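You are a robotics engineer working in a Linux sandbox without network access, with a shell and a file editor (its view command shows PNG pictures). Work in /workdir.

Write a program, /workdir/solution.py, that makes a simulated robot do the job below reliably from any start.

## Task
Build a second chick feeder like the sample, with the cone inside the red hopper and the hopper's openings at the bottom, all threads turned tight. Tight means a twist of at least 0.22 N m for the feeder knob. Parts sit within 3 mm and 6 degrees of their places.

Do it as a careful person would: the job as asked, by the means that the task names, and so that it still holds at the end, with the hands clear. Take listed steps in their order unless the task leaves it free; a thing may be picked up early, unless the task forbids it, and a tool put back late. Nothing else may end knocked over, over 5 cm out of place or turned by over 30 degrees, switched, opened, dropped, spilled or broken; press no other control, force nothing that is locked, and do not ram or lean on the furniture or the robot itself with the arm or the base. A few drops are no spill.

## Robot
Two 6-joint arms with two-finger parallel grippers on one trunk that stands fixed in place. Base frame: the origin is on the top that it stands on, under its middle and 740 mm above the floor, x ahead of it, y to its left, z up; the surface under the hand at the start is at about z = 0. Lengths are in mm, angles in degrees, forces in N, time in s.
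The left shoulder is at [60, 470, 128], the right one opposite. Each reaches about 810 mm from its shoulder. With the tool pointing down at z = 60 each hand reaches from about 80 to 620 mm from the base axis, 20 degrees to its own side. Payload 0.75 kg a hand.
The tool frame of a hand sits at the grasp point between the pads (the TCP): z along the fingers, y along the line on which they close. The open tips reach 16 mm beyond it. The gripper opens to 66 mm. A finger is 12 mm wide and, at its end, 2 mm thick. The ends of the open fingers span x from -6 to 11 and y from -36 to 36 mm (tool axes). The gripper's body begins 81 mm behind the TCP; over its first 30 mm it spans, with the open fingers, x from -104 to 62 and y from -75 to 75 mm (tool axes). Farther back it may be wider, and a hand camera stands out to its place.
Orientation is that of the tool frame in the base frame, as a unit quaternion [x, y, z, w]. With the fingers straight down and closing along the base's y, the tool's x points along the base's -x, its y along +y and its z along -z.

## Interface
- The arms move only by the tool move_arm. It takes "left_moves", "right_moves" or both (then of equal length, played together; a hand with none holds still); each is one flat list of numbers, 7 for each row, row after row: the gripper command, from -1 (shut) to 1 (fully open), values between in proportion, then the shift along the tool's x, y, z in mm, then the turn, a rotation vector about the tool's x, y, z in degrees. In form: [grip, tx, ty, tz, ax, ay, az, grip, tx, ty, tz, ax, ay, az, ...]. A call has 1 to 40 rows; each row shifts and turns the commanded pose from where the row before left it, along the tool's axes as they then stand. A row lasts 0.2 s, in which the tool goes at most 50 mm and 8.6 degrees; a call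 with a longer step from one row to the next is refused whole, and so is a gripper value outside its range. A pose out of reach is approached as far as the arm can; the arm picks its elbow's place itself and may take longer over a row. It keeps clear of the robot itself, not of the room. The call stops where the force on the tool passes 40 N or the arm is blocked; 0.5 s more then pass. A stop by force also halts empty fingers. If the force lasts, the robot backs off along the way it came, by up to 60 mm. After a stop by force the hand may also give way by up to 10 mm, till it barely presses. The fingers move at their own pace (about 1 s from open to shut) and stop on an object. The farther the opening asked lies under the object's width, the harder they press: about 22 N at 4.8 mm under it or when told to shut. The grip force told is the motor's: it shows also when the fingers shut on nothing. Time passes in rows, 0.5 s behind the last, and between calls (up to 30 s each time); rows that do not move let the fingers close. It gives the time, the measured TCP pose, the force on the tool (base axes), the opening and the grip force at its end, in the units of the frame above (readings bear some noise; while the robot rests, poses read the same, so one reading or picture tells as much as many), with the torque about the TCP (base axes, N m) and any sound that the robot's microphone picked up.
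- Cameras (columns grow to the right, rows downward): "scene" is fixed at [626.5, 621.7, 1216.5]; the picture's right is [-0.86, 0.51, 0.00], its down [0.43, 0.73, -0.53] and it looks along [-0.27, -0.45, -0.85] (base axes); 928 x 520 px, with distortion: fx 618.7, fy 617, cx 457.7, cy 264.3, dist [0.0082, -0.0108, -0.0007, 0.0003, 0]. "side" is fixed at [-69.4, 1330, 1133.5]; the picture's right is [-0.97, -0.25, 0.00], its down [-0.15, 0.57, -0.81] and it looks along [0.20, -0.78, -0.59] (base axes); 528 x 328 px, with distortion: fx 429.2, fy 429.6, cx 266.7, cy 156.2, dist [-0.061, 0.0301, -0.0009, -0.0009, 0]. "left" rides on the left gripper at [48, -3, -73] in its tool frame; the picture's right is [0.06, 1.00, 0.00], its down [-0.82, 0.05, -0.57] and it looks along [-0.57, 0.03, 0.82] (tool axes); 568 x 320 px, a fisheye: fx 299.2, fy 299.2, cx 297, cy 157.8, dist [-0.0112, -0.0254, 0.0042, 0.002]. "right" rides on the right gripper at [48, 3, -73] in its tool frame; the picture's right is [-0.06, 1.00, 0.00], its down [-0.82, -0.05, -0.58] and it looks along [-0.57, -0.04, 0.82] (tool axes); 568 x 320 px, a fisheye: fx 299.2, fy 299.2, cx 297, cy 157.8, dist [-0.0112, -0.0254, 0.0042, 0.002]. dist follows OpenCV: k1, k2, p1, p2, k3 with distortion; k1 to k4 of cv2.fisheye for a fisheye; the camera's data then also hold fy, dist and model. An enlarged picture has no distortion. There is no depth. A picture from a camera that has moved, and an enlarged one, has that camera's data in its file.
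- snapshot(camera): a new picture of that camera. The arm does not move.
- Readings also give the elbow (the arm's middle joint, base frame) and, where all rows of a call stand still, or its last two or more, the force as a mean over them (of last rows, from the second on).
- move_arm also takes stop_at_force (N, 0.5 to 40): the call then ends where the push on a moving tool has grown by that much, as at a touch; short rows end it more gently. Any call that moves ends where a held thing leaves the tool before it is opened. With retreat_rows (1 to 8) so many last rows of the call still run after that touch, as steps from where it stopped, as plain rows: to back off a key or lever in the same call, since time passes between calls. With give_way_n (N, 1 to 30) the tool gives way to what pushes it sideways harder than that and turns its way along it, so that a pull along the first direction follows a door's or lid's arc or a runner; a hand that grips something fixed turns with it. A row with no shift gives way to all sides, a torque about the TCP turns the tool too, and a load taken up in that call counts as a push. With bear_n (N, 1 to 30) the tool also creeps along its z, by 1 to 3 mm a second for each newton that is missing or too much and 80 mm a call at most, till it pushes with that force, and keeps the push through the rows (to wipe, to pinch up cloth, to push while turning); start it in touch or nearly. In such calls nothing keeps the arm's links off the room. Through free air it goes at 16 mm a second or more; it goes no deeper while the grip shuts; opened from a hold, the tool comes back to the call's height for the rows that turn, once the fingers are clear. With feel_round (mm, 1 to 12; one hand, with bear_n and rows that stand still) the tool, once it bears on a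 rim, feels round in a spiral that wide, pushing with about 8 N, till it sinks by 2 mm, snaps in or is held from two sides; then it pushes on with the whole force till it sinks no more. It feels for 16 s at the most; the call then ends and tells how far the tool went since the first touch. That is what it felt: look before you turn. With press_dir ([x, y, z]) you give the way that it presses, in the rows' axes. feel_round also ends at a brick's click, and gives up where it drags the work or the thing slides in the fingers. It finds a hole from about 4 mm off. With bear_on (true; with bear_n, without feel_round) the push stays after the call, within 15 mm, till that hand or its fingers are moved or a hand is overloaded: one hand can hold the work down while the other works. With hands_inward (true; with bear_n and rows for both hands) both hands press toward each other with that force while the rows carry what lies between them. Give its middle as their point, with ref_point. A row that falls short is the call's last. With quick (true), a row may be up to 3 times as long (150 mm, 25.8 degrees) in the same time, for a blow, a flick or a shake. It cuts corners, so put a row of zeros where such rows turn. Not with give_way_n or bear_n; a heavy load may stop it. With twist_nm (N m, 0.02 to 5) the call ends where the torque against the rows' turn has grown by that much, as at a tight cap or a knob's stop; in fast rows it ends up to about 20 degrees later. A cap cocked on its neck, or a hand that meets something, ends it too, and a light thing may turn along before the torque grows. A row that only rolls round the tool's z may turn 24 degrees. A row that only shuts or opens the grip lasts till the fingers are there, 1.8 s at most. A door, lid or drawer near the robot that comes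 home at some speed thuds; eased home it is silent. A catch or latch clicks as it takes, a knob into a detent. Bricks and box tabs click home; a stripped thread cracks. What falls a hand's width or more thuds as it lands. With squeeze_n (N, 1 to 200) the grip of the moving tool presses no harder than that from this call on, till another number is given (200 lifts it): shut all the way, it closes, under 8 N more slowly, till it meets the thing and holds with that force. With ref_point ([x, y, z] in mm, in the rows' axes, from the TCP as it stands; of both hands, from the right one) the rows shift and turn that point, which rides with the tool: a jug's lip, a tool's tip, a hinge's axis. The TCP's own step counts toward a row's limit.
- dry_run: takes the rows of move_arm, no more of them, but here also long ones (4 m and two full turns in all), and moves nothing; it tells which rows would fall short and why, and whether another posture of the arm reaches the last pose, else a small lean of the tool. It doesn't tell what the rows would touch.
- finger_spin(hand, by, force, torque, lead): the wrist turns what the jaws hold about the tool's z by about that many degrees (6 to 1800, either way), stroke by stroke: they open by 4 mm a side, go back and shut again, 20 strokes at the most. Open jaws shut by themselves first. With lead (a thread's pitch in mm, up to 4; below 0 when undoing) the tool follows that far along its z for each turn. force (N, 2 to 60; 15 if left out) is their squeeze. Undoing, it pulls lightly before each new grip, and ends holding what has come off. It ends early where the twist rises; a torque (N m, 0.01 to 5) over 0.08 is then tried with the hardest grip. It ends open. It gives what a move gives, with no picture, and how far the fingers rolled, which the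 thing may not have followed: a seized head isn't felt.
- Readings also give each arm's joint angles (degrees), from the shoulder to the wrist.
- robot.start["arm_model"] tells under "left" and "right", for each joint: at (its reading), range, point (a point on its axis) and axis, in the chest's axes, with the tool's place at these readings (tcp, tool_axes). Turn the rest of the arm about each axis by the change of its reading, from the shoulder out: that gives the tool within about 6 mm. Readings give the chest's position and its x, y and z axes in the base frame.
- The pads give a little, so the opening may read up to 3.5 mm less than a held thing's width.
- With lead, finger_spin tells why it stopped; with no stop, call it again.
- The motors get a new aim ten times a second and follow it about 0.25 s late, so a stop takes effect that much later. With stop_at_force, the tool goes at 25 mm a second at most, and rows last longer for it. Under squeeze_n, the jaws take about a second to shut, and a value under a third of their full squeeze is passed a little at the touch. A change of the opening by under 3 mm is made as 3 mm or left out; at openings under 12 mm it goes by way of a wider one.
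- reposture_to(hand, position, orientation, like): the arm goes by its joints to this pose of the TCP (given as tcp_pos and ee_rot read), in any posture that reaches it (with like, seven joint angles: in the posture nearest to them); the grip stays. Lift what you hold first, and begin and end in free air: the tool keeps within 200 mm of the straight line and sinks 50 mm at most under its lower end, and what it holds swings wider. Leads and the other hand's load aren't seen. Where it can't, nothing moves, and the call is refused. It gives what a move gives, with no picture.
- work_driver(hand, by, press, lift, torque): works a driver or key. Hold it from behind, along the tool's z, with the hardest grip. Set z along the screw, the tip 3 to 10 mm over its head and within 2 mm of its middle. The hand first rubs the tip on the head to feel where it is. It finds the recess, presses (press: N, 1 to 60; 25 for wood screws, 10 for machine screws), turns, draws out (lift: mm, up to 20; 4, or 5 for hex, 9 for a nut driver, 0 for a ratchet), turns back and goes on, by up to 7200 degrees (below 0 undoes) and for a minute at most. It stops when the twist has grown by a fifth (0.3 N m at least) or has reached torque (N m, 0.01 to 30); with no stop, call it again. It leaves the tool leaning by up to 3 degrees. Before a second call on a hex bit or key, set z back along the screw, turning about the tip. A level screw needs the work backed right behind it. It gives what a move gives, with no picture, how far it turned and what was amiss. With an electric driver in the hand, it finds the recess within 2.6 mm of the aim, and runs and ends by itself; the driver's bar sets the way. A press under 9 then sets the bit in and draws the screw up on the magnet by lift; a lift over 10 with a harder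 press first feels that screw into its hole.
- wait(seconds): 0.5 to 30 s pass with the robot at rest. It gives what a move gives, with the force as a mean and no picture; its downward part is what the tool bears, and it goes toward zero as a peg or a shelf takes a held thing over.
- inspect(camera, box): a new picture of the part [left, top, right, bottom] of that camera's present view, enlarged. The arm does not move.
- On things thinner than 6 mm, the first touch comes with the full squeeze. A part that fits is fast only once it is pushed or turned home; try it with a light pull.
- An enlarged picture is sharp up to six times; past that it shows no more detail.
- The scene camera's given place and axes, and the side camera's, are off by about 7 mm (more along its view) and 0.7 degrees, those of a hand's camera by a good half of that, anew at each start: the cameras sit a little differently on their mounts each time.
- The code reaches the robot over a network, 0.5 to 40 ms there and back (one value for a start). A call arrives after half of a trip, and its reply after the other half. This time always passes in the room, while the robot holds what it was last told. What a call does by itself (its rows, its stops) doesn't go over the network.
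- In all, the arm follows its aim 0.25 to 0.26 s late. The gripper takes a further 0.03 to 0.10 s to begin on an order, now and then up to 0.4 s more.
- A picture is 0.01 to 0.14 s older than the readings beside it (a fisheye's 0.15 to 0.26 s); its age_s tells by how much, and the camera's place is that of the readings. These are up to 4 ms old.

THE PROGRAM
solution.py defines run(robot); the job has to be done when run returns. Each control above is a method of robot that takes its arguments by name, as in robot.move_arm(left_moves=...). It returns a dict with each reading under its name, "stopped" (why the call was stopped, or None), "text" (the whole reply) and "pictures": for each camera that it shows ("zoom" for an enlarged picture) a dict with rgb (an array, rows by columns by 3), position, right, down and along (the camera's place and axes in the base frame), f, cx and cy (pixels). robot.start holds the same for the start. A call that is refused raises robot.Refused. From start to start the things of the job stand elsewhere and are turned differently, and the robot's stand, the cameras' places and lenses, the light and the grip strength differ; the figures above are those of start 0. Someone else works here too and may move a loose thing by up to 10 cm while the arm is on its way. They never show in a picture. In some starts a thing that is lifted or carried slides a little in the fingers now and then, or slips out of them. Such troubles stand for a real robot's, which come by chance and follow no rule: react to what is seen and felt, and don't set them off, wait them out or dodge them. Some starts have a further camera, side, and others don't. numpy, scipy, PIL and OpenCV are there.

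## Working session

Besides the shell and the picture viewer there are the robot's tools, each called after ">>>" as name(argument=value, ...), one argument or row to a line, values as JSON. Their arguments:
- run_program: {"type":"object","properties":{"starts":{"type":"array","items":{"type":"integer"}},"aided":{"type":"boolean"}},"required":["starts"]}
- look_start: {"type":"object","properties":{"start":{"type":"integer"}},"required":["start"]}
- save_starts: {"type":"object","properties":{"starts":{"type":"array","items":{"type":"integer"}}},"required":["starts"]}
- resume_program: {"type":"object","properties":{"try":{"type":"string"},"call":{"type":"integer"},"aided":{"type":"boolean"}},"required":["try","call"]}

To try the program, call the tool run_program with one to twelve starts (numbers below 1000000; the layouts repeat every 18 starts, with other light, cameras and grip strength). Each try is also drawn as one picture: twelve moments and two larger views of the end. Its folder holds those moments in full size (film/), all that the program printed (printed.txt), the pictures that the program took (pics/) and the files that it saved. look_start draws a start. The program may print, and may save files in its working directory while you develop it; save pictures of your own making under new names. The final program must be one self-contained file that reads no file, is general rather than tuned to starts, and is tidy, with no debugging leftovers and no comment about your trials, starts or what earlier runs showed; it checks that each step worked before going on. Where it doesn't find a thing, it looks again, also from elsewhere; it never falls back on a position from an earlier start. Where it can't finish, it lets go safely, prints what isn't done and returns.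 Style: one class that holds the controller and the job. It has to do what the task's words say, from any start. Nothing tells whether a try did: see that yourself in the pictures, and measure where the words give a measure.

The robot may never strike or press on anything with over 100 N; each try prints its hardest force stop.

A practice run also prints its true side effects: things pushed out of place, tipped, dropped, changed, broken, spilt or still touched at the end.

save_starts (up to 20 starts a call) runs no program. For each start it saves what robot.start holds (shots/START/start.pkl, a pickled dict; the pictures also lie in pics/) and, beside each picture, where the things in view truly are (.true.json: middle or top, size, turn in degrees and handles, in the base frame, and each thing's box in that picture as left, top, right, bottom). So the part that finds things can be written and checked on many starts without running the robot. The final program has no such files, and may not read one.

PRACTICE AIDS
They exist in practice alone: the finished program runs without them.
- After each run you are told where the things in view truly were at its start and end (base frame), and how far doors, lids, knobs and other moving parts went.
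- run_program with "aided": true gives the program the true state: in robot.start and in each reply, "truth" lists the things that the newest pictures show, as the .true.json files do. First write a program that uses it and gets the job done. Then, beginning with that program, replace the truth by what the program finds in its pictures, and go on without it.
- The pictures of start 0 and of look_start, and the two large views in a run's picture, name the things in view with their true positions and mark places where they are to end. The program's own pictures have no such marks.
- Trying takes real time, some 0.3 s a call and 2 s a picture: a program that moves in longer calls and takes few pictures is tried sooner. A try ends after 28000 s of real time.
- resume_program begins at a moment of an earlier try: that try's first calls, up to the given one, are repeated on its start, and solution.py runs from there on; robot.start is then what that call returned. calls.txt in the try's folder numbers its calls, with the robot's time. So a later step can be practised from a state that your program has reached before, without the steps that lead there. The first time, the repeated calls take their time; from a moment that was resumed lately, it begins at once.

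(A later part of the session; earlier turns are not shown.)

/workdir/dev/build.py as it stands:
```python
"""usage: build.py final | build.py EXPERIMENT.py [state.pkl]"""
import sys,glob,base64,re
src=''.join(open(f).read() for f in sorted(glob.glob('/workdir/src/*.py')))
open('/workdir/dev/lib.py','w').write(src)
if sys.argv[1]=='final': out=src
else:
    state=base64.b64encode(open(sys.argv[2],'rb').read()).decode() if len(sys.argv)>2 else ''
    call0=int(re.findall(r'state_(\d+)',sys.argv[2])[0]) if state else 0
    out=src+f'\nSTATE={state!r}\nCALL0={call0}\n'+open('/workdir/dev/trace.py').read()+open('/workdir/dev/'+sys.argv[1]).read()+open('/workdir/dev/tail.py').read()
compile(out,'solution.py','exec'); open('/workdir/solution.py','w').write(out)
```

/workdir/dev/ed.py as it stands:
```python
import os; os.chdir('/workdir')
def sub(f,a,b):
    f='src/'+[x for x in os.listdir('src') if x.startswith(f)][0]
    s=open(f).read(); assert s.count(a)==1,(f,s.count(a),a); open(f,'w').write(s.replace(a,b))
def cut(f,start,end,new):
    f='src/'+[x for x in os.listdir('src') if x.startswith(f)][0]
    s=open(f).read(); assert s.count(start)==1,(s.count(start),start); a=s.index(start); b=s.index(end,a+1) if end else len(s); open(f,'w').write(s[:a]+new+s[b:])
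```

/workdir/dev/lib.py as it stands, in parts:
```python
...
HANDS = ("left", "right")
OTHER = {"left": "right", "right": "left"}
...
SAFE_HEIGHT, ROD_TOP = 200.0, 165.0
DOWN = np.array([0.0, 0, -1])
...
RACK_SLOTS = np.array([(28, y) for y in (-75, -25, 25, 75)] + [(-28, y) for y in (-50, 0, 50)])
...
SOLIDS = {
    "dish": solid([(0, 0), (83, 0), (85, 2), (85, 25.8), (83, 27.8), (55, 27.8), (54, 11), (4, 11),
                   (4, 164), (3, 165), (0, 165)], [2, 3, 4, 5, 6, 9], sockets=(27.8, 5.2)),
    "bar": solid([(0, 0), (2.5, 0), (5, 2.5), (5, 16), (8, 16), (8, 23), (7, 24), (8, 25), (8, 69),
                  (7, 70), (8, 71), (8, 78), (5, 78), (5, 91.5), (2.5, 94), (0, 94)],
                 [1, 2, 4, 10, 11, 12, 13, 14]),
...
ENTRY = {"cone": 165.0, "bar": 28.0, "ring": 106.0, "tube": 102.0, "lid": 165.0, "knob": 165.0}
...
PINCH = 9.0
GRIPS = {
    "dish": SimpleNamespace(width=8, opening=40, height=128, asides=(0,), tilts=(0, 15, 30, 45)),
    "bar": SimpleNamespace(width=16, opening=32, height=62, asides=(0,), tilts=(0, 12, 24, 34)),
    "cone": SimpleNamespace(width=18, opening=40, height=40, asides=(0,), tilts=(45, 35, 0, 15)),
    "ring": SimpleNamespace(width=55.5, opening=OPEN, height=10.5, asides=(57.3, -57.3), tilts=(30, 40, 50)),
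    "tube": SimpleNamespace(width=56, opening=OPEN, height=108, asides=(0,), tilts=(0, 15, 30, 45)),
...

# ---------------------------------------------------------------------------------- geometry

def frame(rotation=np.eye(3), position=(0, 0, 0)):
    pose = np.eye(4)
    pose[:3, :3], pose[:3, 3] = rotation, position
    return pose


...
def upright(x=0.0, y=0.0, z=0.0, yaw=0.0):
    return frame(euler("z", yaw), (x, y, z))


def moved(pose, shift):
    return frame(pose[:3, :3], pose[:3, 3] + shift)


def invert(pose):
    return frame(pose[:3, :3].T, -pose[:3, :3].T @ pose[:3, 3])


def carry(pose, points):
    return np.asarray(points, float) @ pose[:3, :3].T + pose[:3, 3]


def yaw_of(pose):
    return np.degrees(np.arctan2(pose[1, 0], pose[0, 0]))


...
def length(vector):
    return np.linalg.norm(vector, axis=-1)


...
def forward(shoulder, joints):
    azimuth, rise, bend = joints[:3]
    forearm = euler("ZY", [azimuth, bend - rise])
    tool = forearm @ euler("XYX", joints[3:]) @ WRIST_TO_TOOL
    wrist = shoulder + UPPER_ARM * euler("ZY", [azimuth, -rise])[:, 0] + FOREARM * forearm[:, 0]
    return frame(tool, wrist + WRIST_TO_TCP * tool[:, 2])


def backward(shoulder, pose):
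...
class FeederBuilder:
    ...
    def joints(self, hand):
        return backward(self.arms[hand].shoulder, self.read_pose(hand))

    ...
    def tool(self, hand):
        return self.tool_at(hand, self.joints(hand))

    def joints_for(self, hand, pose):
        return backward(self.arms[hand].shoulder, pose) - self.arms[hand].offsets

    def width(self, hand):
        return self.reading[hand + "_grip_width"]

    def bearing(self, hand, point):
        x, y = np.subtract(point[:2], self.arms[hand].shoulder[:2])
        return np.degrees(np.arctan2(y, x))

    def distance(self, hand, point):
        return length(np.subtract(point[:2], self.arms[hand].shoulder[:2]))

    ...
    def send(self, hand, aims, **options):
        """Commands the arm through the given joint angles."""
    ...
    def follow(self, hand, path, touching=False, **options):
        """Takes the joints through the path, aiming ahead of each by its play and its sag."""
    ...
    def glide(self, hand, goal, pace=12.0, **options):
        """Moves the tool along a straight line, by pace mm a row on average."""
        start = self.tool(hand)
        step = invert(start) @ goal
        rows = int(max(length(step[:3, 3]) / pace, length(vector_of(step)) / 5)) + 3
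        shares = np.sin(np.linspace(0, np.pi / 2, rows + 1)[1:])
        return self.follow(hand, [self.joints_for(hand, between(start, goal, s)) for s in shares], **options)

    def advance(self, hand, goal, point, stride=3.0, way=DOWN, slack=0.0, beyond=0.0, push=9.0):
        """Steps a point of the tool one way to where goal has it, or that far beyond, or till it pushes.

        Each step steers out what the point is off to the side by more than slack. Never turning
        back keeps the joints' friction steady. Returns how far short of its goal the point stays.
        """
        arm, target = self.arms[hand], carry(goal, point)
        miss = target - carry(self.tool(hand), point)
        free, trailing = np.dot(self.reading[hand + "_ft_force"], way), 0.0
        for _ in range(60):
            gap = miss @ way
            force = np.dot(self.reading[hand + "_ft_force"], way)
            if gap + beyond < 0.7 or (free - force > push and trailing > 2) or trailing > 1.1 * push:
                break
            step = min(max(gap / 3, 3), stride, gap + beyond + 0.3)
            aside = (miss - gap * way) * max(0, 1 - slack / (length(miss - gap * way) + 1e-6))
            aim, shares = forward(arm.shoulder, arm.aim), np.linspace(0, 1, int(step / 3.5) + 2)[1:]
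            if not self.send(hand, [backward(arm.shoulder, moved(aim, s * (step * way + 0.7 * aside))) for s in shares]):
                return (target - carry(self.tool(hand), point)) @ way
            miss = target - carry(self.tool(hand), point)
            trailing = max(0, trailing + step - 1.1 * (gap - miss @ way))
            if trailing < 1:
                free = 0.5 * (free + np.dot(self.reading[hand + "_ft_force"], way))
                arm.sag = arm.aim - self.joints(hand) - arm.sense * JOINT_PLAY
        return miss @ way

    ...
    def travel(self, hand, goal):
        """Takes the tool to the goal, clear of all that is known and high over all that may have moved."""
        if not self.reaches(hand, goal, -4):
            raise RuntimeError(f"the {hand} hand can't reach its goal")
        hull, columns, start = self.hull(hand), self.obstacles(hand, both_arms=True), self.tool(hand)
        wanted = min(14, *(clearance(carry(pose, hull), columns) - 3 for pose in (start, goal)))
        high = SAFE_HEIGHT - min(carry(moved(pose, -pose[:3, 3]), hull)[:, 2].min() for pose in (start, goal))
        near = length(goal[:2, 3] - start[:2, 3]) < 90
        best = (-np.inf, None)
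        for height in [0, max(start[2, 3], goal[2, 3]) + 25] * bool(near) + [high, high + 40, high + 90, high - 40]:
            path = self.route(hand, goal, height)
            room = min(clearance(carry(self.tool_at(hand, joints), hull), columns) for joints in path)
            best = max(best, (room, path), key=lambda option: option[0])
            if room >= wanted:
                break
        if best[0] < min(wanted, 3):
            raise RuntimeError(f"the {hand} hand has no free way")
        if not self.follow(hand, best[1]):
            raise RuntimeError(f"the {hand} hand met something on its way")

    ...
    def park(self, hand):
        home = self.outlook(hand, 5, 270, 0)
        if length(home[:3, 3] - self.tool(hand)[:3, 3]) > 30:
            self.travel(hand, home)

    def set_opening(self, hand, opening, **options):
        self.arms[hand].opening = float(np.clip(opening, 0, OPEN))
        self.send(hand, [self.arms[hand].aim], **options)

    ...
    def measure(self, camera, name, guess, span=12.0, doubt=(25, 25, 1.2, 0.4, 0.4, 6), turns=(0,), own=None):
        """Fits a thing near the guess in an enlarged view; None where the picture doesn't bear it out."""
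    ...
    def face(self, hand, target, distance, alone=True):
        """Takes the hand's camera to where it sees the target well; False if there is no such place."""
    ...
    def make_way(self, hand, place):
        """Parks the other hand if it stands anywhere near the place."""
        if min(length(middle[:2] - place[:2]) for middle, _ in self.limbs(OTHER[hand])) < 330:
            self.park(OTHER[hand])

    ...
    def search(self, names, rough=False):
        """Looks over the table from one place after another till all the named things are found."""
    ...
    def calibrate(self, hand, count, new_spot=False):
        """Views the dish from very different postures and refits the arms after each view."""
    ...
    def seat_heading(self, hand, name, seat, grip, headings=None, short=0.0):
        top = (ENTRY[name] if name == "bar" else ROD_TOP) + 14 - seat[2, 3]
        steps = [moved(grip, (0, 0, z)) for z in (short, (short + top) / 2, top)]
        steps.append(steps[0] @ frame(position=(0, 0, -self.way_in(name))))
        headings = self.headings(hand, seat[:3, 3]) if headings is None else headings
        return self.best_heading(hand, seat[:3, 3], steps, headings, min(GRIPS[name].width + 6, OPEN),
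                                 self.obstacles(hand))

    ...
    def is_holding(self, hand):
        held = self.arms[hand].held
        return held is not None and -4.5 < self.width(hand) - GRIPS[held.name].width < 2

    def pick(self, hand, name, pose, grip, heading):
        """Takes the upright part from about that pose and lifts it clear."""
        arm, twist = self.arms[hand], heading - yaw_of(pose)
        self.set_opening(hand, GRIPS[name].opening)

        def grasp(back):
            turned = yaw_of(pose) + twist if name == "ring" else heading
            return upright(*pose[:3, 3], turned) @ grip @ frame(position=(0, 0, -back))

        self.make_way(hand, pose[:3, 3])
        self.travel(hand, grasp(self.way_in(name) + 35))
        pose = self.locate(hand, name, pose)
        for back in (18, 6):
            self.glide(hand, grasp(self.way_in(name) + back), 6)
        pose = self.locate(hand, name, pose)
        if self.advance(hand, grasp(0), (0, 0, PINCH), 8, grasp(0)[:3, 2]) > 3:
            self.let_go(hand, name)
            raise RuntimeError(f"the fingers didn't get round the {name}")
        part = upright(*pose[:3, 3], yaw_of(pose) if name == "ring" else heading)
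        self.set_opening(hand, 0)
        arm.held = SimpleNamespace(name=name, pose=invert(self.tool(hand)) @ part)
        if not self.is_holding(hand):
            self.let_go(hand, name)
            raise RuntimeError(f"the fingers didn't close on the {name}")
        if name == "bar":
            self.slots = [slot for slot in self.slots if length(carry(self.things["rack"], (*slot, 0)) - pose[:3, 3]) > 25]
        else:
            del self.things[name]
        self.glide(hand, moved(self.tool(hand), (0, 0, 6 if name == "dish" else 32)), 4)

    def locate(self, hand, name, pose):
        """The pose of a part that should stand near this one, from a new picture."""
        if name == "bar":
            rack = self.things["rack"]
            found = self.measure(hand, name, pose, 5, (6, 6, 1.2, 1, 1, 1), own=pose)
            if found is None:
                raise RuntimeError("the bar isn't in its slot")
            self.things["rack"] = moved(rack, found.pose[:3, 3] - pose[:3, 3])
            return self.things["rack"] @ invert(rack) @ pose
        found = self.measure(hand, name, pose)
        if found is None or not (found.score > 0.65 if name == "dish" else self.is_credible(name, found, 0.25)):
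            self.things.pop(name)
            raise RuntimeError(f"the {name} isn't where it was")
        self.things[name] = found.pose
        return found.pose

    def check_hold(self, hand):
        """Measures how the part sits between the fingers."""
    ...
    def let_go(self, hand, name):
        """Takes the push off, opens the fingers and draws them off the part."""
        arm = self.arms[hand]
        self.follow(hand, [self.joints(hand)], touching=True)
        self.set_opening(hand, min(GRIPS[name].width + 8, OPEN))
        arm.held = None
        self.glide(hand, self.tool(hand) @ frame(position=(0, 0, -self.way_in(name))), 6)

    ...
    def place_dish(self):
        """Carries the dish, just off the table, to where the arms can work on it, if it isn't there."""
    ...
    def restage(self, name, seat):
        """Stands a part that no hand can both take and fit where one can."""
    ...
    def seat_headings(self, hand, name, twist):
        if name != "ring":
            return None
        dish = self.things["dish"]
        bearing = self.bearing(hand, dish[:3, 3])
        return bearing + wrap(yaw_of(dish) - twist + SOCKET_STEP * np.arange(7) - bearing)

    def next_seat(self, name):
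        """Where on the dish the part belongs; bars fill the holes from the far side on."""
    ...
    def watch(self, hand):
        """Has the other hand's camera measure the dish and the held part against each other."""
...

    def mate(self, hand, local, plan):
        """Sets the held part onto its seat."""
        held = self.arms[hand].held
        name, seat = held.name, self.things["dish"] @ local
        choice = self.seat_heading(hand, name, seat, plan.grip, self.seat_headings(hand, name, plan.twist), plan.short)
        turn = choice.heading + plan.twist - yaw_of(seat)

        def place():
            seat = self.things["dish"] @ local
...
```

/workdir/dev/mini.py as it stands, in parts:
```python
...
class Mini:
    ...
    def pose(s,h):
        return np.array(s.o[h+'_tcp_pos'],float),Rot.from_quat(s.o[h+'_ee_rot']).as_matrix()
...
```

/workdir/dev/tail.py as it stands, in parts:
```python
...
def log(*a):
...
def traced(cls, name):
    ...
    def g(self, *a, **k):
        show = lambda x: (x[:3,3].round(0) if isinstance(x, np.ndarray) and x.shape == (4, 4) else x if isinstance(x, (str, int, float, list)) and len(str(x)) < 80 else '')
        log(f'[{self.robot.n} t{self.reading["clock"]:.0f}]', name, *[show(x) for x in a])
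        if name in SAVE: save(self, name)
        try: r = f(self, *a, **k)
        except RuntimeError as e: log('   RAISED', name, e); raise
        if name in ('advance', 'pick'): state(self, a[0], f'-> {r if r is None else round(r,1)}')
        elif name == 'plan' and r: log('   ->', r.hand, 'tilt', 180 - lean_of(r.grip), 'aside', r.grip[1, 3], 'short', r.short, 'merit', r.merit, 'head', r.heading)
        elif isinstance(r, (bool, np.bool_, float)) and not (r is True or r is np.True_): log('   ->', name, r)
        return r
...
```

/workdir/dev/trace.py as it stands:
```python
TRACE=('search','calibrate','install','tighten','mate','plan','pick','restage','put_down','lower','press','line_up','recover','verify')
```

View /workdir/v/k.jpg

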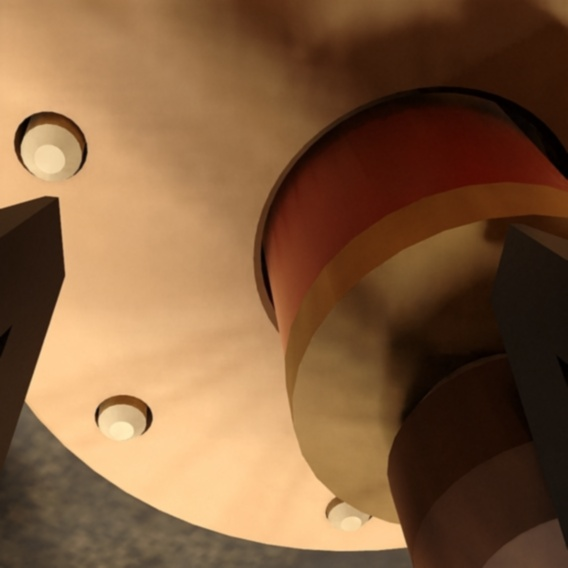

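```bash
cd /workdir && python3 - <<'E'
import sys,re; sys.path.insert(0,'dev')
from ed import sub,cut
sub('c_','''    def set_opening(self, hand, opening, **options):''','''    def shift_aim(self, hand, shift):
        arm = self.arms[hand]
        aim, shares = forward(arm.shoulder, arm.aim), np.linspace(0, 1, int(length(shift) / 3.5) + 2)[1:]
        return self.send(hand, [backward(arm.shoulder, moved(aim, share * shift)) for share in shares])

    def roll(self, hand, angle, **options):
        """Turns the last joint alone to that angle."""
        aim = self.arms[hand].aim
        angles = np.linspace(aim[5], angle, int(abs(angle - aim[5]) / 58) + 2)[1:]
        return self.send(hand, [np.r_[aim[:5], angle] for angle in angles], **options)

    def set_opening(self, hand, opening, **options):''')
sub('c_','''            aim, shares = forward(arm.shoulder, arm.aim), np.linspace(0, 1, int(step / 3.5) + 2)[1:]
            if not self.send(hand, [backward(arm.shoulder, moved(aim, s * (step * way + 0.7 * aside))) for s in shares]):
''','''            if not self.shift_aim(hand, step * way + 0.7 * aside):
''')
sub('c_','''    def bearing(self''','''    def push(self, hand, way=DOWN):
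        return -np.dot(self.reading[hand + "_ft_force"], way)

    def bearing(self''')
sub('c_','''        free, trailing = np.dot(self.reading[hand + "_ft_force"], way), 0.0''','''        free, trailing = self.push(hand, way), 0.0''')
sub('c_','''            force = np.dot(self.reading[hand + "_ft_force"], way)
            if gap + beyond < 0.7 or (free - force > push and trailing > 2) or trailing > 1.1 * push:''','''            if gap + beyond < 0.7 or (self.push(hand, way) - free > push and trailing > 2) or trailing > 1.1 * push:''')
sub('c_','''free = 0.5 * (free + np.dot(self.reading[hand + "_ft_force"], way))''','''free = (free + self.push(hand, way)) / 2''')
sub('a_','''

# ---------------------------------------------------------------------------------- geometry''','''
ORDER = ["cone"] + ["bar"] * 7 + ["ring", "tube", "lid", "knob"]

# Twists in N m as the wrist reads them, its own friction included; the knob needs 0.22 without it.
SEATED_TWIST, LEAST_TWIST, FULL_TWIST = 0.09, 0.34, 0.41


class Setback(Exception):
    """A step that didn't work out."""


# ---------------------------------------------------------------------------------- geometry''')
import glob
for f in glob.glob('src/*.py'):
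    s=open(f).read(); open(f,'w').write(s.replace('raise RuntimeError','raise Setback'))
sub('e_','def pick(self, hand, name, pose, grip, heading):','def pick(self, hand, name, pose, grip, heading, short=0):')
sub('e_','''        arm.held = SimpleNamespace(name=name, pose=invert(self.tool(hand)) @ part)''','''        arm.held = SimpleNamespace(name=name, pose=invert(self.tool(hand)) @ part, grip=grip, short=short,
                                   twist=self.twist(name, pose, heading))''')
cut('z_','    def mate(self',None,'''    def mate(self, hand, local):
        """Sets the held part onto its seat."""
        held = self.arms[hand].held
        name, seat = held.name, self.things["dish"] @ local
        choice = self.seat_heading(hand, name, seat, held.grip, self.seat_headings(hand, name, held.twist), held.short)
        if choice.room < -2:
            self.put_aside(hand)
            raise Setback(f"the {hand} hand can't reach the seat of the {name}")
        turn = choice.heading + held.twist - yaw_of(seat)

        def over(height, aside=0):
            seat = self.things["dish"] @ local
            place = upright(*seat[:2, 3], seat[2, 3] + height - local[2, 3], yaw_of(seat) + turn)
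            return place @ frame(position=(0, aside, 0)) @ invert(held.pose)

        self.make_way(hand, seat[:3, 3])
        if name == "bar":
            self.travel(hand, over(ENTRY[name] + 22))
        else:
            asides = [0] if name == "ring" else np.array([1, -1]) * (SOLIDS[name].radius + 28)
            self.travel(hand, max((over(ROD_TOP + 20, aside) for aside in asides),
                                  key=lambda pose: self.joints_for(hand, pose)[2]))
        for attempt in range(5):
            self.check_hold(hand)
            if name == "ring" or attempt > 1:
                if not (self.face(OTHER[hand], seat[:3, 3], 300, alone=False) and self.watch(hand)):
                    self.locate(hand, "dish", self.things["dish"])
            elif name == "bar" or not attempt:
                self.locate(hand, "dish", self.things["dish"])
            if name != "bar" and not attempt:
                self.glide(hand, over(ROD_TOP + 22), 8)
            if name in ("ring", "tube"):
                self.glide(hand, over(ENTRY[name] + 26), 6)
            self.glide(hand, over(ENTRY[name] + 13), 4)
            if name == "ring":
                self.watch(hand)
            self.advance(hand, over(ENTRY[name] + 1), held.pose[:3, 3])
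            if self.advance(hand, over(ENTRY[name] - 6), held.pose[:3, 3], slack=0.5, push=7) < 2:
                return self.seat(hand, over(local[2, 3] + held.short))
            self.glide(hand, over(ENTRY[name] + 24), 4)
        raise Setback(f"the {name} doesn't find its way in")

    def seat(self, hand, goal):
        """Lowers a part that has found its way in till it rests, rocking it where it catches."""
        arm, held = self.arms[hand], self.arms[hand].held
        foot = held.pose[:3, 3]
        if held.name == "knob":
            self.advance(hand, goal, foot, slack=1, push=5)
            return
        for rocking in (0, 3, 4, 5):
            if rocking:
                for angle in np.array([1, -2, 2, -2, 1]) * rocking * (0.4 if held.name == "ring" else 1):
                    self.roll(hand, arm.aim[5] + angle)
            gap = (carry(self.tool(hand), foot) - carry(goal, foot))[2]
            if gap > 1.5 and self.push(hand) < 16:
                gap = self.advance(hand, goal, foot, 10, slack=1.2, beyond=0 if held.short else 1.5, push=6)
            if gap < 1.5:
                return

    def check_seat(self, hand, name, local):
        """How far over its seat the part stands; None if it isn't seen there."""
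        seat = self.things["dish"] @ local
        found = self.measure(hand, name, seat, 6, (1.5, 1.5, 8, 2, 2, 2), own=seat)
        return found.pose[2, 3] - seat[2, 3] if found and found.score > 0.62 else None

    # ---- the knob

    def regrip(self, hand, angle):
        """Lets the knob go, rolls to the angle and takes it again where it now stands."""
        arm = self.arms[hand]
        knob = self.tool(hand) @ arm.held.pose
        self.follow(hand, [self.joints(hand)], touching=True)
        self.set_opening(hand, GRIPS["knob"].opening)
        self.roll(hand, angle)
        found = self.measure(hand, "knob", knob, 8, (6, 6, 6, 0.6, 0.6, 1), own=self.tool(hand) @ arm.held.pose)
        if found:
            knob = upright(*found.pose[:3, 3], yaw_of(self.tool(hand)) + 180)
            self.things["dish"][:2, 3] = knob[:2, 3]
            goal = knob @ arm.held.grip
            miss = goal[:3, 3] - self.tool(hand)[:3, 3]
            if length(miss[:2]) > 2 or miss[2] > 1.5:
                self.glide(hand, moved(goal, (0, 0, 12)), 4)
            self.advance(hand, goal, (0, 0, PINCH))
        self.set_opening(hand, 0)
        arm.held.pose = invert(self.tool(hand)) @ knob
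        if not self.is_holding(hand):
            raise Setback("the knob isn't between the fingers")

    def twist_home(self, hand):
        """Turns the seated knob in small steps, bearing on it to keep the dish still. Returns the twist."""
        arm, widths = self.arms[hand], {}
        self.regrip(hand, -60)
        for angle in (-49, -38, -27, None):
            widths[arm.aim[5]] = self.width(hand)
            self.set_opening(hand, 42)
            self.roll(hand, min(widths, key=widths.get) if angle is None else angle)
            self.set_opening(hand, 0)
        lowest, twists = self.tool(hand)[2, 3] - 7, [0.0]
        while len(twists) < 25 and min(twists[-2:]) < FULL_TWIST and self.tool(hand)[2, 3] > lowest:
            for _ in range(5):
                if self.push(hand) < 9 and self.tool(hand)[2, 3] > lowest:
                    self.shift_aim(hand, 1.3 * DOWN)
            self.roll(hand, arm.aim[5] + 3)
            twists.append(self.reading[hand + "_moment"][2])
            if self.width(hand) > min(widths.values()) + 1.3:
                break
        self.roll(hand, arm.aim[5] - 3)
        return np.sort(twists)[-2]

    def tighten(self, hand):
        """Runs the knob down its thread, stroke by stroke, and turns it tight."""
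        twists = []
        for _ in range(18):
            aim = self.arms[hand].aim
            if not self.roll(hand, 150, twist_nm=SEATED_TWIST) or self.reading[hand + "_moment"][2] > 0.14:
                twists.append(self.twist_home(hand))
                if twists[-1] >= FULL_TWIST or (len(twists) > 1 and max(twists) >= LEAST_TWIST):
                    return
            self.regrip(hand, -150)
        raise Setback("the knob doesn't come tight")

    # ---- the whole

    def put_aside(self, hand):
        raise Setback("not yet")

    def install(self, name):
        if not self.fitted:
            self.place_dish()
        local = self.next_seat(name)
        hand = next((hand for hand in HANDS if self.arms[hand].held), None)
        if hand is None:
            plan = self.plan(name, self.things["dish"] @ local)
            if plan is None and name != "bar":
                self.restage(name, self.things["dish"] @ local)
                plan = self.plan(name, self.things["dish"] @ local)
            if plan is None:
                raise Setback(f"no hand can fit the {name}")
            hand = plan.hand
            self.pick(hand, name, plan.pose, plan.grip, plan.heading, plan.short)
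        self.mate(hand, local)
        if name == "knob":
            self.park(OTHER[hand])
            self.tighten(hand)
        self.let_go(hand, name)
        self.check_seat(hand, name, local)
        self.fitted.append((name, local))

    def recover(self, name):
        """Frees a hand that has lost its load and finds again what isn't where it was."""
        for hand, arm in self.arms.items():
            if arm.held and not self.is_holding(hand):
                lost = arm.held.name
                self.let_go(hand, lost)
                raise RuntimeError(f"dropped {lost}")
        wanted = ["dish", "rack" if name == "bar" else name]
        if any(arm.held for arm in self.arms.values()):
            wanted.pop()
        missing = [thing for thing in wanted if thing not in self.things]
        if missing:
            self.search(missing)

    def survey(self):
        self.slots = list(RACK_SLOTS)
        self.search(["dish"], rough=True)
        for hand in sorted(HANDS, key=lambda hand: self.distance(hand, self.things["dish"][:3, 3])):
            self.calibrate(hand, 8)
        self.search(["sample", "ring", "rack", "tube", "lid", "cone", "knob"])

    def build(self):
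        if not self.sightings:
            self.survey()
        for name in ORDER[len(self.fitted):]:
            for attempt in range(3):
                try:
                    if attempt:
                        self.recover(name)
                    self.install(name)
                    break
                except Setback as setback:
                    print(f"{name}: {setback}")
            else:
                return
        for hand in HANDS:
            self.park(hand)
        print("done")


def run(robot):
    FeederBuilder(robot).build()
''')
sub('z_','            aim = self.arms[hand].aim\n','')
sub('e_','''            if found is None:
                raise Setback("the bar isn't in its slot")''','''            if found is None:
                del self.things["rack"]
                raise Setback("the bar isn't in its slot")''')
E
sed -i "s/except RuntimeError as e/except (Setback, RuntimeError) as e/; s/^SAVE = .*/SAVE = ('install', 'tighten', 'mate', 'recover')/; s/if name in ('advance', 'pick')/if name in ('advance', 'pick', 'seat', 'regrip')/" dev/tail.py
cat > dev/x3.py <<'E'
TRACE=('search','calibrate','install','tighten','mate','plan','pick','restage','put_down','advance','seat','recover','check_seat','watch','regrip','twist_home')
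def experiment(b):
    f=FeederBuilder.roll
    def g(self,hand,angle,**k):
        r=f(self,hand,angle,**k)
        if self.arms[hand].held and self.arms[hand].held.name=='knob' and self.width(hand)<36: log('     roll',round(angle),'z',self.tool(hand)[2,3],'M',self.reading[hand+'_moment'][2],'F',self.push(hand),'w',self.width(hand))
        return r
    FeederBuilder.roll=g
    b.build()
E
python3 dev/build.py x3.py runs/021_start32/state_498.pkl
```

```text
(no output)
```

>>> resume_program(
  try="021_start32",
  call=498,
)

```text
start 32: the program ran to its end; ended at 1185 s after 247 calls; force stops 0; side effects: none; picture: runs/027_start32/film.png
truly, at the start (base frame, mm): feeder dish middle [217.0, 8.0, 83.0], turned -17.0 degrees; guard bar middle [313.0, 425.0, 51.0], turned -90.0 degrees; guard bar middle [313.0, 375.0, 51.0], turned -90.0 degrees; guard bar middle [313.0, 325.0, 51.0], turned -90.0 degrees; guard bar middle [313.0, 275.0, 51.0], turned -90.0 degrees; guard bar middle [257.0, 400.0, 51.0], turned -90.0 degrees; guard bar middle [257.0, 350.0, 51.0], turned -90.0 degrees; guard bar middle [257.0, 300.0, 51.0], turned -90.0 degrees; spreader cone middle [427.0, 229.0, 24.0], turned -145.0 degrees; guard ring middle [466.0, -274.0, 6.0], turned 72.0 degrees; hopper tube middle [436.0, 404.0, 63.0], turned 108.0 degrees; hopper lid middle [227.0, -180.0, 12.0], turned 116.0 degrees; feeder knob middle [456.0, -46.0, 16.0], turned -166.0 degrees; sample sign middle [610.0, 10.0, 30.0], turned -94.0 degrees; sample feeder middle [620.0, 240.0, 91.0], turned -80.0 degrees
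truly, at the end (base frame, mm): feeder dish middle [229.0, 25.0, 83.0], turned 178.0 degrees; guard bar middle [160.0, 27.0, 59.0], turned 110.0 degrees; guard bar middle [184.0, -28.0, 59.0], turned 61.0 degrees; guard bar middle [290.0, -8.0, 59.0], turned 88.0 degrees; guard bar middle [242.0, -43.0, 59.0], turned 75.0 degrees; guard bar middle [188.0, 80.0, 59.0], turned 56.0 degrees; guard bar middle [247.0, 91.0, 59.0], turned 72.0 degrees; guard bar middle [292.0, 52.0, 59.0], turned 7.0 degrees; spreader cone middle [228.0, 25.0, 34.0], turned -34.0 degrees; guard ring middle [229.0, 24.0, 96.0], turned -28.0 degrees; hopper tube middle [228.0, 24.0, 72.0], turned -117.0 degrees; hopper lid middle [228.0, 24.0, 139.0], turned -37.0 degrees; feeder knob middle [229.0, 25.0, 166.0], turned -78.0 degrees
done
```

```bash
cd /workdir && dev/L $(ls runs | tail -1) "mate right" 200 | grep -v '^\[.*advance' | cut -c1-130 | sed -n '1,14p;32,120p'
```

```text
[16 t775] mate right [0. 0. 128.]
 fit3 lid 0.95 n215 [2.5 -0.2 20.3] yaw 179.4 lean 165.0 d [-0.3 -0.4 0.2]
 fit4 bar+cone+dish+ring+tube 0.67 n406 [214.9 7.5 0.3] yaw 137.5 lean 0.5 d [0.7 -0. -0.7]
 -> 0.2 tool [214. 3.4 186.7] F [0.8 3.5 0.6] w 57.0 part [215.1 6.1 166.5] yaw 71.9 lean 0.3
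 -> 0.5 tool [213.4 4.1 180.] F [1.8 4.8 1.6] w 57.0 part [214.5 6.9 159.8] yaw 71.9 lean 0.5
[29 t792] seat right [213. 4. 149.]
 -> 6.0 tool [212.7 4.3 154.9] F [1.6 3.2 2.3] w 57.0 part [213.9 7.4 134.8] yaw 72.0 lean 1.5
 -> -0.8 tool [213.6 4.1 148.1] F [0.3 2.4 6.5] w 57.0 part [214.9 7.4 128.] yaw 72.2 lean 1.9
 -> None tool [213.6 4.1 148.1] F [0.3 2.4 6.5] w 57.0 part [214.9 7.4 128.] yaw 72.2 lean 1.9
[47 t812] check_seat right lid [0. 0. 128.]
 fit5 lid 0.99 n242 [215. 7.1 127.7] yaw 137.5 lean 0.0 d [0.6 0.8 -1.1]
 -> check_seat -1.1
[48 t812] install knob
[48 t812] plan knob [214. 6. 151.]
 fit11 knob 0.95 n237 [-0.7 -0. 25.7] yaw -179.6 lean 179.6 d [-0.6 0.1 0.4]
 fit12 bar+cone+dish+lid+ring+tube 0.80 n410 [213.8 7.8 0.6] yaw 138.1 lean 0.9 d [-0.9 -0.2 0.2]
 -> -1.0 tool [213.5 5.8 191.2] F [1.9 -5.9 1.6] w 32.7 part [213.8 5.1 165.6] yaw -71.0 lean 0.2
 -> -0.2 tool [213.5 5.8 185.] F [1.4 -5.8 1.7] w 32.7 part [213.8 5.1 159.4] yaw -71.0 lean 0.3
[103 t898] seat left [213. 6. 177.]
 -> 5.5 tool [213.5 6. 182.7] F [1.9 -4.7 6.2] w 32.7 part [213.9 5. 157.1] yaw -70.7 lean 0.5
 -> None tool [213.5 6. 182.7] F [1.9 -4.7 6.2] w 32.7 part [213.9 5. 157.1] yaw -70.7 lean 0.5
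[106 t901] tighten left
 roll 150 z 182.14 M 0.02 F -3.2 w 32.7
[107 t905] regrip left -150
 fit13 knob 0.98 n294 [213.8 8. 156.5] yaw 139.0 lean 0.9 d [2. 0.4 0.]
 -> -1.0 tool [211.8 8.2 181.5] F [0.5 -4.3 0.4] w 53.6 part [212.1 8.5 155.8] yaw 78.5 lean 1.3
 -> None tool [213.2 8.5 181.9] F [1.6 -3.3 0.] w 32.7 part [213.8 8. 156.5] yaw 78.9 lean 0.0
 roll 150 z 181.68 M 0.06 F -0.4 w 32.7
[113 t928] regrip left -150
 fit14 knob 0.97 n296 [211.8 9.4 156.1] yaw 139.3 lean 0.9 d [0.9 0.6 -0.1]
 -> -2.0 tool [212.2 9.4 180.1] F [0.6 -3.1 0.8] w 54.3 part [212.5 9.4 154.7] yaw 78.5 lean 1.2
 -> None tool [212. 10. 180.] F [0.8 -3.9 5.3] w 30.8 part [211.8 9.4 156.1] yaw 78.4 lean 0.0
 roll 150 z 178.95 M 0.04 F -1.0 w 30.8
[124 t953] regrip left -150
 fit15 knob 0.96 n290 [215.8 11.2 155.] yaw 139.2 lean 0.8 d [1.7 0.4 -0.1]
 -> -1.7 tool [216.4 11.7 179.3] F [0.7 -4.8 1.] w 53.6 part [216.1 11. 155.4] yaw 77.6 lean 0.2
 -> None tool [216. 11.1 179.3] F [1.2 -4.3 2.7] w 33.1 part [215.8 11.2 155.] yaw 78.3 lean 0.0
 roll 150 z 179.13 M 0.01 F -1.5 w 33.1
[135 t978] regrip left -150
 fit16 knob 0.97 n290 [219.9 13.9 154.5] yaw 140.3 lean 0.8 d [1.8 1.1 -0.4]
 -> 0.7 tool [219.1 13.6 181.1] F [0.3 -3.4 0.7] w 54.0 part [219.1 13.9 156.8] yaw 79.5 lean 0.5
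 -> None tool [219.4 12.8 180.5] F [1. -1.1 -0.3] w 32.3 part [219.9 13.9 154.5] yaw 79.0 lean 0.0
 roll 150 z 179.53 M 0.03 F 4.7 w 31.2
[141 t999] regrip left -150
 fit17 knob 0.96 n290 [219.8 15.8 153.5] yaw 139.7 lean 0.8 d [0.6 1.6 -0.]
 -> -0.7 tool [220.7 14. 178.8] F [0.4 -4.1 1.5] w 54.3 part [221.3 15.3 152.8] yaw 79.4 lean 0.4
 -> None tool [219.7 14. 176.7] F [1.1 -3.4 -0.7] w 31.9 part [219.8 15.8 153.5] yaw 79.4 lean 0.0
 roll 150 z 176.53 M 0.02 F 0.1 w 31.2
[148 t1020] regrip left -150
 fit18 knob 0.96 n291 [220.4 16. 152.7] yaw 140.2 lean 0.9 d [1.2 0.7 -0.5]
 -> -0.3 tool [220.5 16. 178.4] F [1.8 -4.6 0.7] w 54.3 part [220.6 17.1 155.1] yaw 79.8 lean 1.7
 -> None tool [220.5 16.5 176.6] F [0.4 -2.8 1.] w 33.1 part [220.4 16. 152.7] yaw 79.6 lean 0.0
 roll 150 z 176.36 M 0.03 F 0.2 w 33.1
[162 t1052] regrip left -150
 fit19 knob 0.97 n296 [221. 17. 151.6] yaw 140.0 lean 0.9 d [1.7 0.5 -0.8]
 -> -2.2 tool [220.8 16.9 175.4] F [0.8 -2.1 1.3] w 54.0 part [220.5 16.7 151.5] yaw 79.6 lean 1.0
 -> None tool [220.7 16.8 175.4] F [-0.5 -1.2 0.9] w 31.5 part [221. 17. 151.6] yaw 79.9 lean 0.0
 roll 150 z 174.38 M 0.04 F 0.8 w 30.8
[174 t1080] regrip left -150
 fit20 knob 0.97 n289 [224. 18.8 150.7] yaw 141.5 lean 0.8 d [1.5 0.5 0.1]
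 -> -1.4 tool [223.9 19.3 175.3] F [1.7 -5.6 1.8] w 53.6 part [224.5 19.3 151.6] yaw 81.0 lean 0.8
 -> None tool [223.8 19.1 175.1] F [2.3 -7.1 1.4] w 32.7 part [224. 18.8 150.7] yaw 80.7 lean 0.0
 roll 150 z 175.07 M 0.07 F -0.7 w 32.7
[187 t1108] regrip left -150
 fit21 knob 0.97 n290 [225. 22.5 150.3] yaw 141.0 lean 0.9 d [1.1 2.6 -0.4]
 -> -0.5 tool [225.4 23.2 175.8] F [1.2 -0.9 1.5] w 54.3 part [225.2 23.3 151.5] yaw 80.9 lean 1.3
 -> None tool [225.1 23.1 175.9] F [0.5 -0.9 -0.4] w 33.1 part [225. 22.5 150.3] yaw 81.2 lean 0.0
 STOPPED move_arm stopped in row 19 (left hand): the torque grew by the amount asked; the commanded pose is now the measured one
 roll 150 z 175.33 M -0.14 F 1.5 w 33.1
[198 t1130] twist_home left
[198 t1130] regrip left -60
 fit22 knob 0.98 n292 [224.8 24.5 149.7] yaw -64.0 lean 0.7 d [1.1 1.7 -0.1]
 -> -0.4 tool [225.2 25.1 175.3] F [2.8 -4.8 1.4] w 54.0 part [224.5 24.9 149.8] yaw -7.1 lean 0.6
 -> None tool [224.9 24.9 175.3] F [0.9 -3.4 0.3] w 32.7 part [224.8 24.5 149.7] yaw -8.1 lean 0.0
 roll -24 z 175.16 M 0.15 F 3.2 w 30.8
 roll -21 z 175.03 M 0.22 F 7.8 w 30.8
 roll -18 z 174.99 M 0.25 F 10.9 w 30.8
 roll -15 z 175.02 M 0.33 F 3.9 w 30.8
 roll -12 z 174.93 M 0.38 F 12.9 w 30.8
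 roll -9 z 174.92 M 0.42 F 10.6 w 30.8
 roll -6 z 174.83 M 0.49 F 11.6 w 30.8
 roll -9 z 174.79 M 0.02 F 7.2 w 30.8
 -> twist_home 0.42
[245 t1180] check_seat left knob [0. 0. 151.]
 fit23 knob 0.90 n316 [224.6 24.4 149.6] yaw 138.1 lean 0.5 d [-0.1 2.4 -1.9]
 -> check_seat -1.9
left offsets [0.88 0.03 0.03 -1.1 2.66 -0.16] mount [-2.05 -2.96 -0.64]
right offsets [0.06 -0.14 -0.03 0.17 0.91 -1.39] mount [-5.55 -0.2 2.98]
dish [224.8 24.5 0.6] yaw 138.1 lean 0.9
rack [278.5 349.6 0.1] yaw 0.6 lean 0.4
sample [613.6 244.1 -2.2] yaw 177.5 lean 0.1
calls 247 cpu 8.24 wall 1171.9
```

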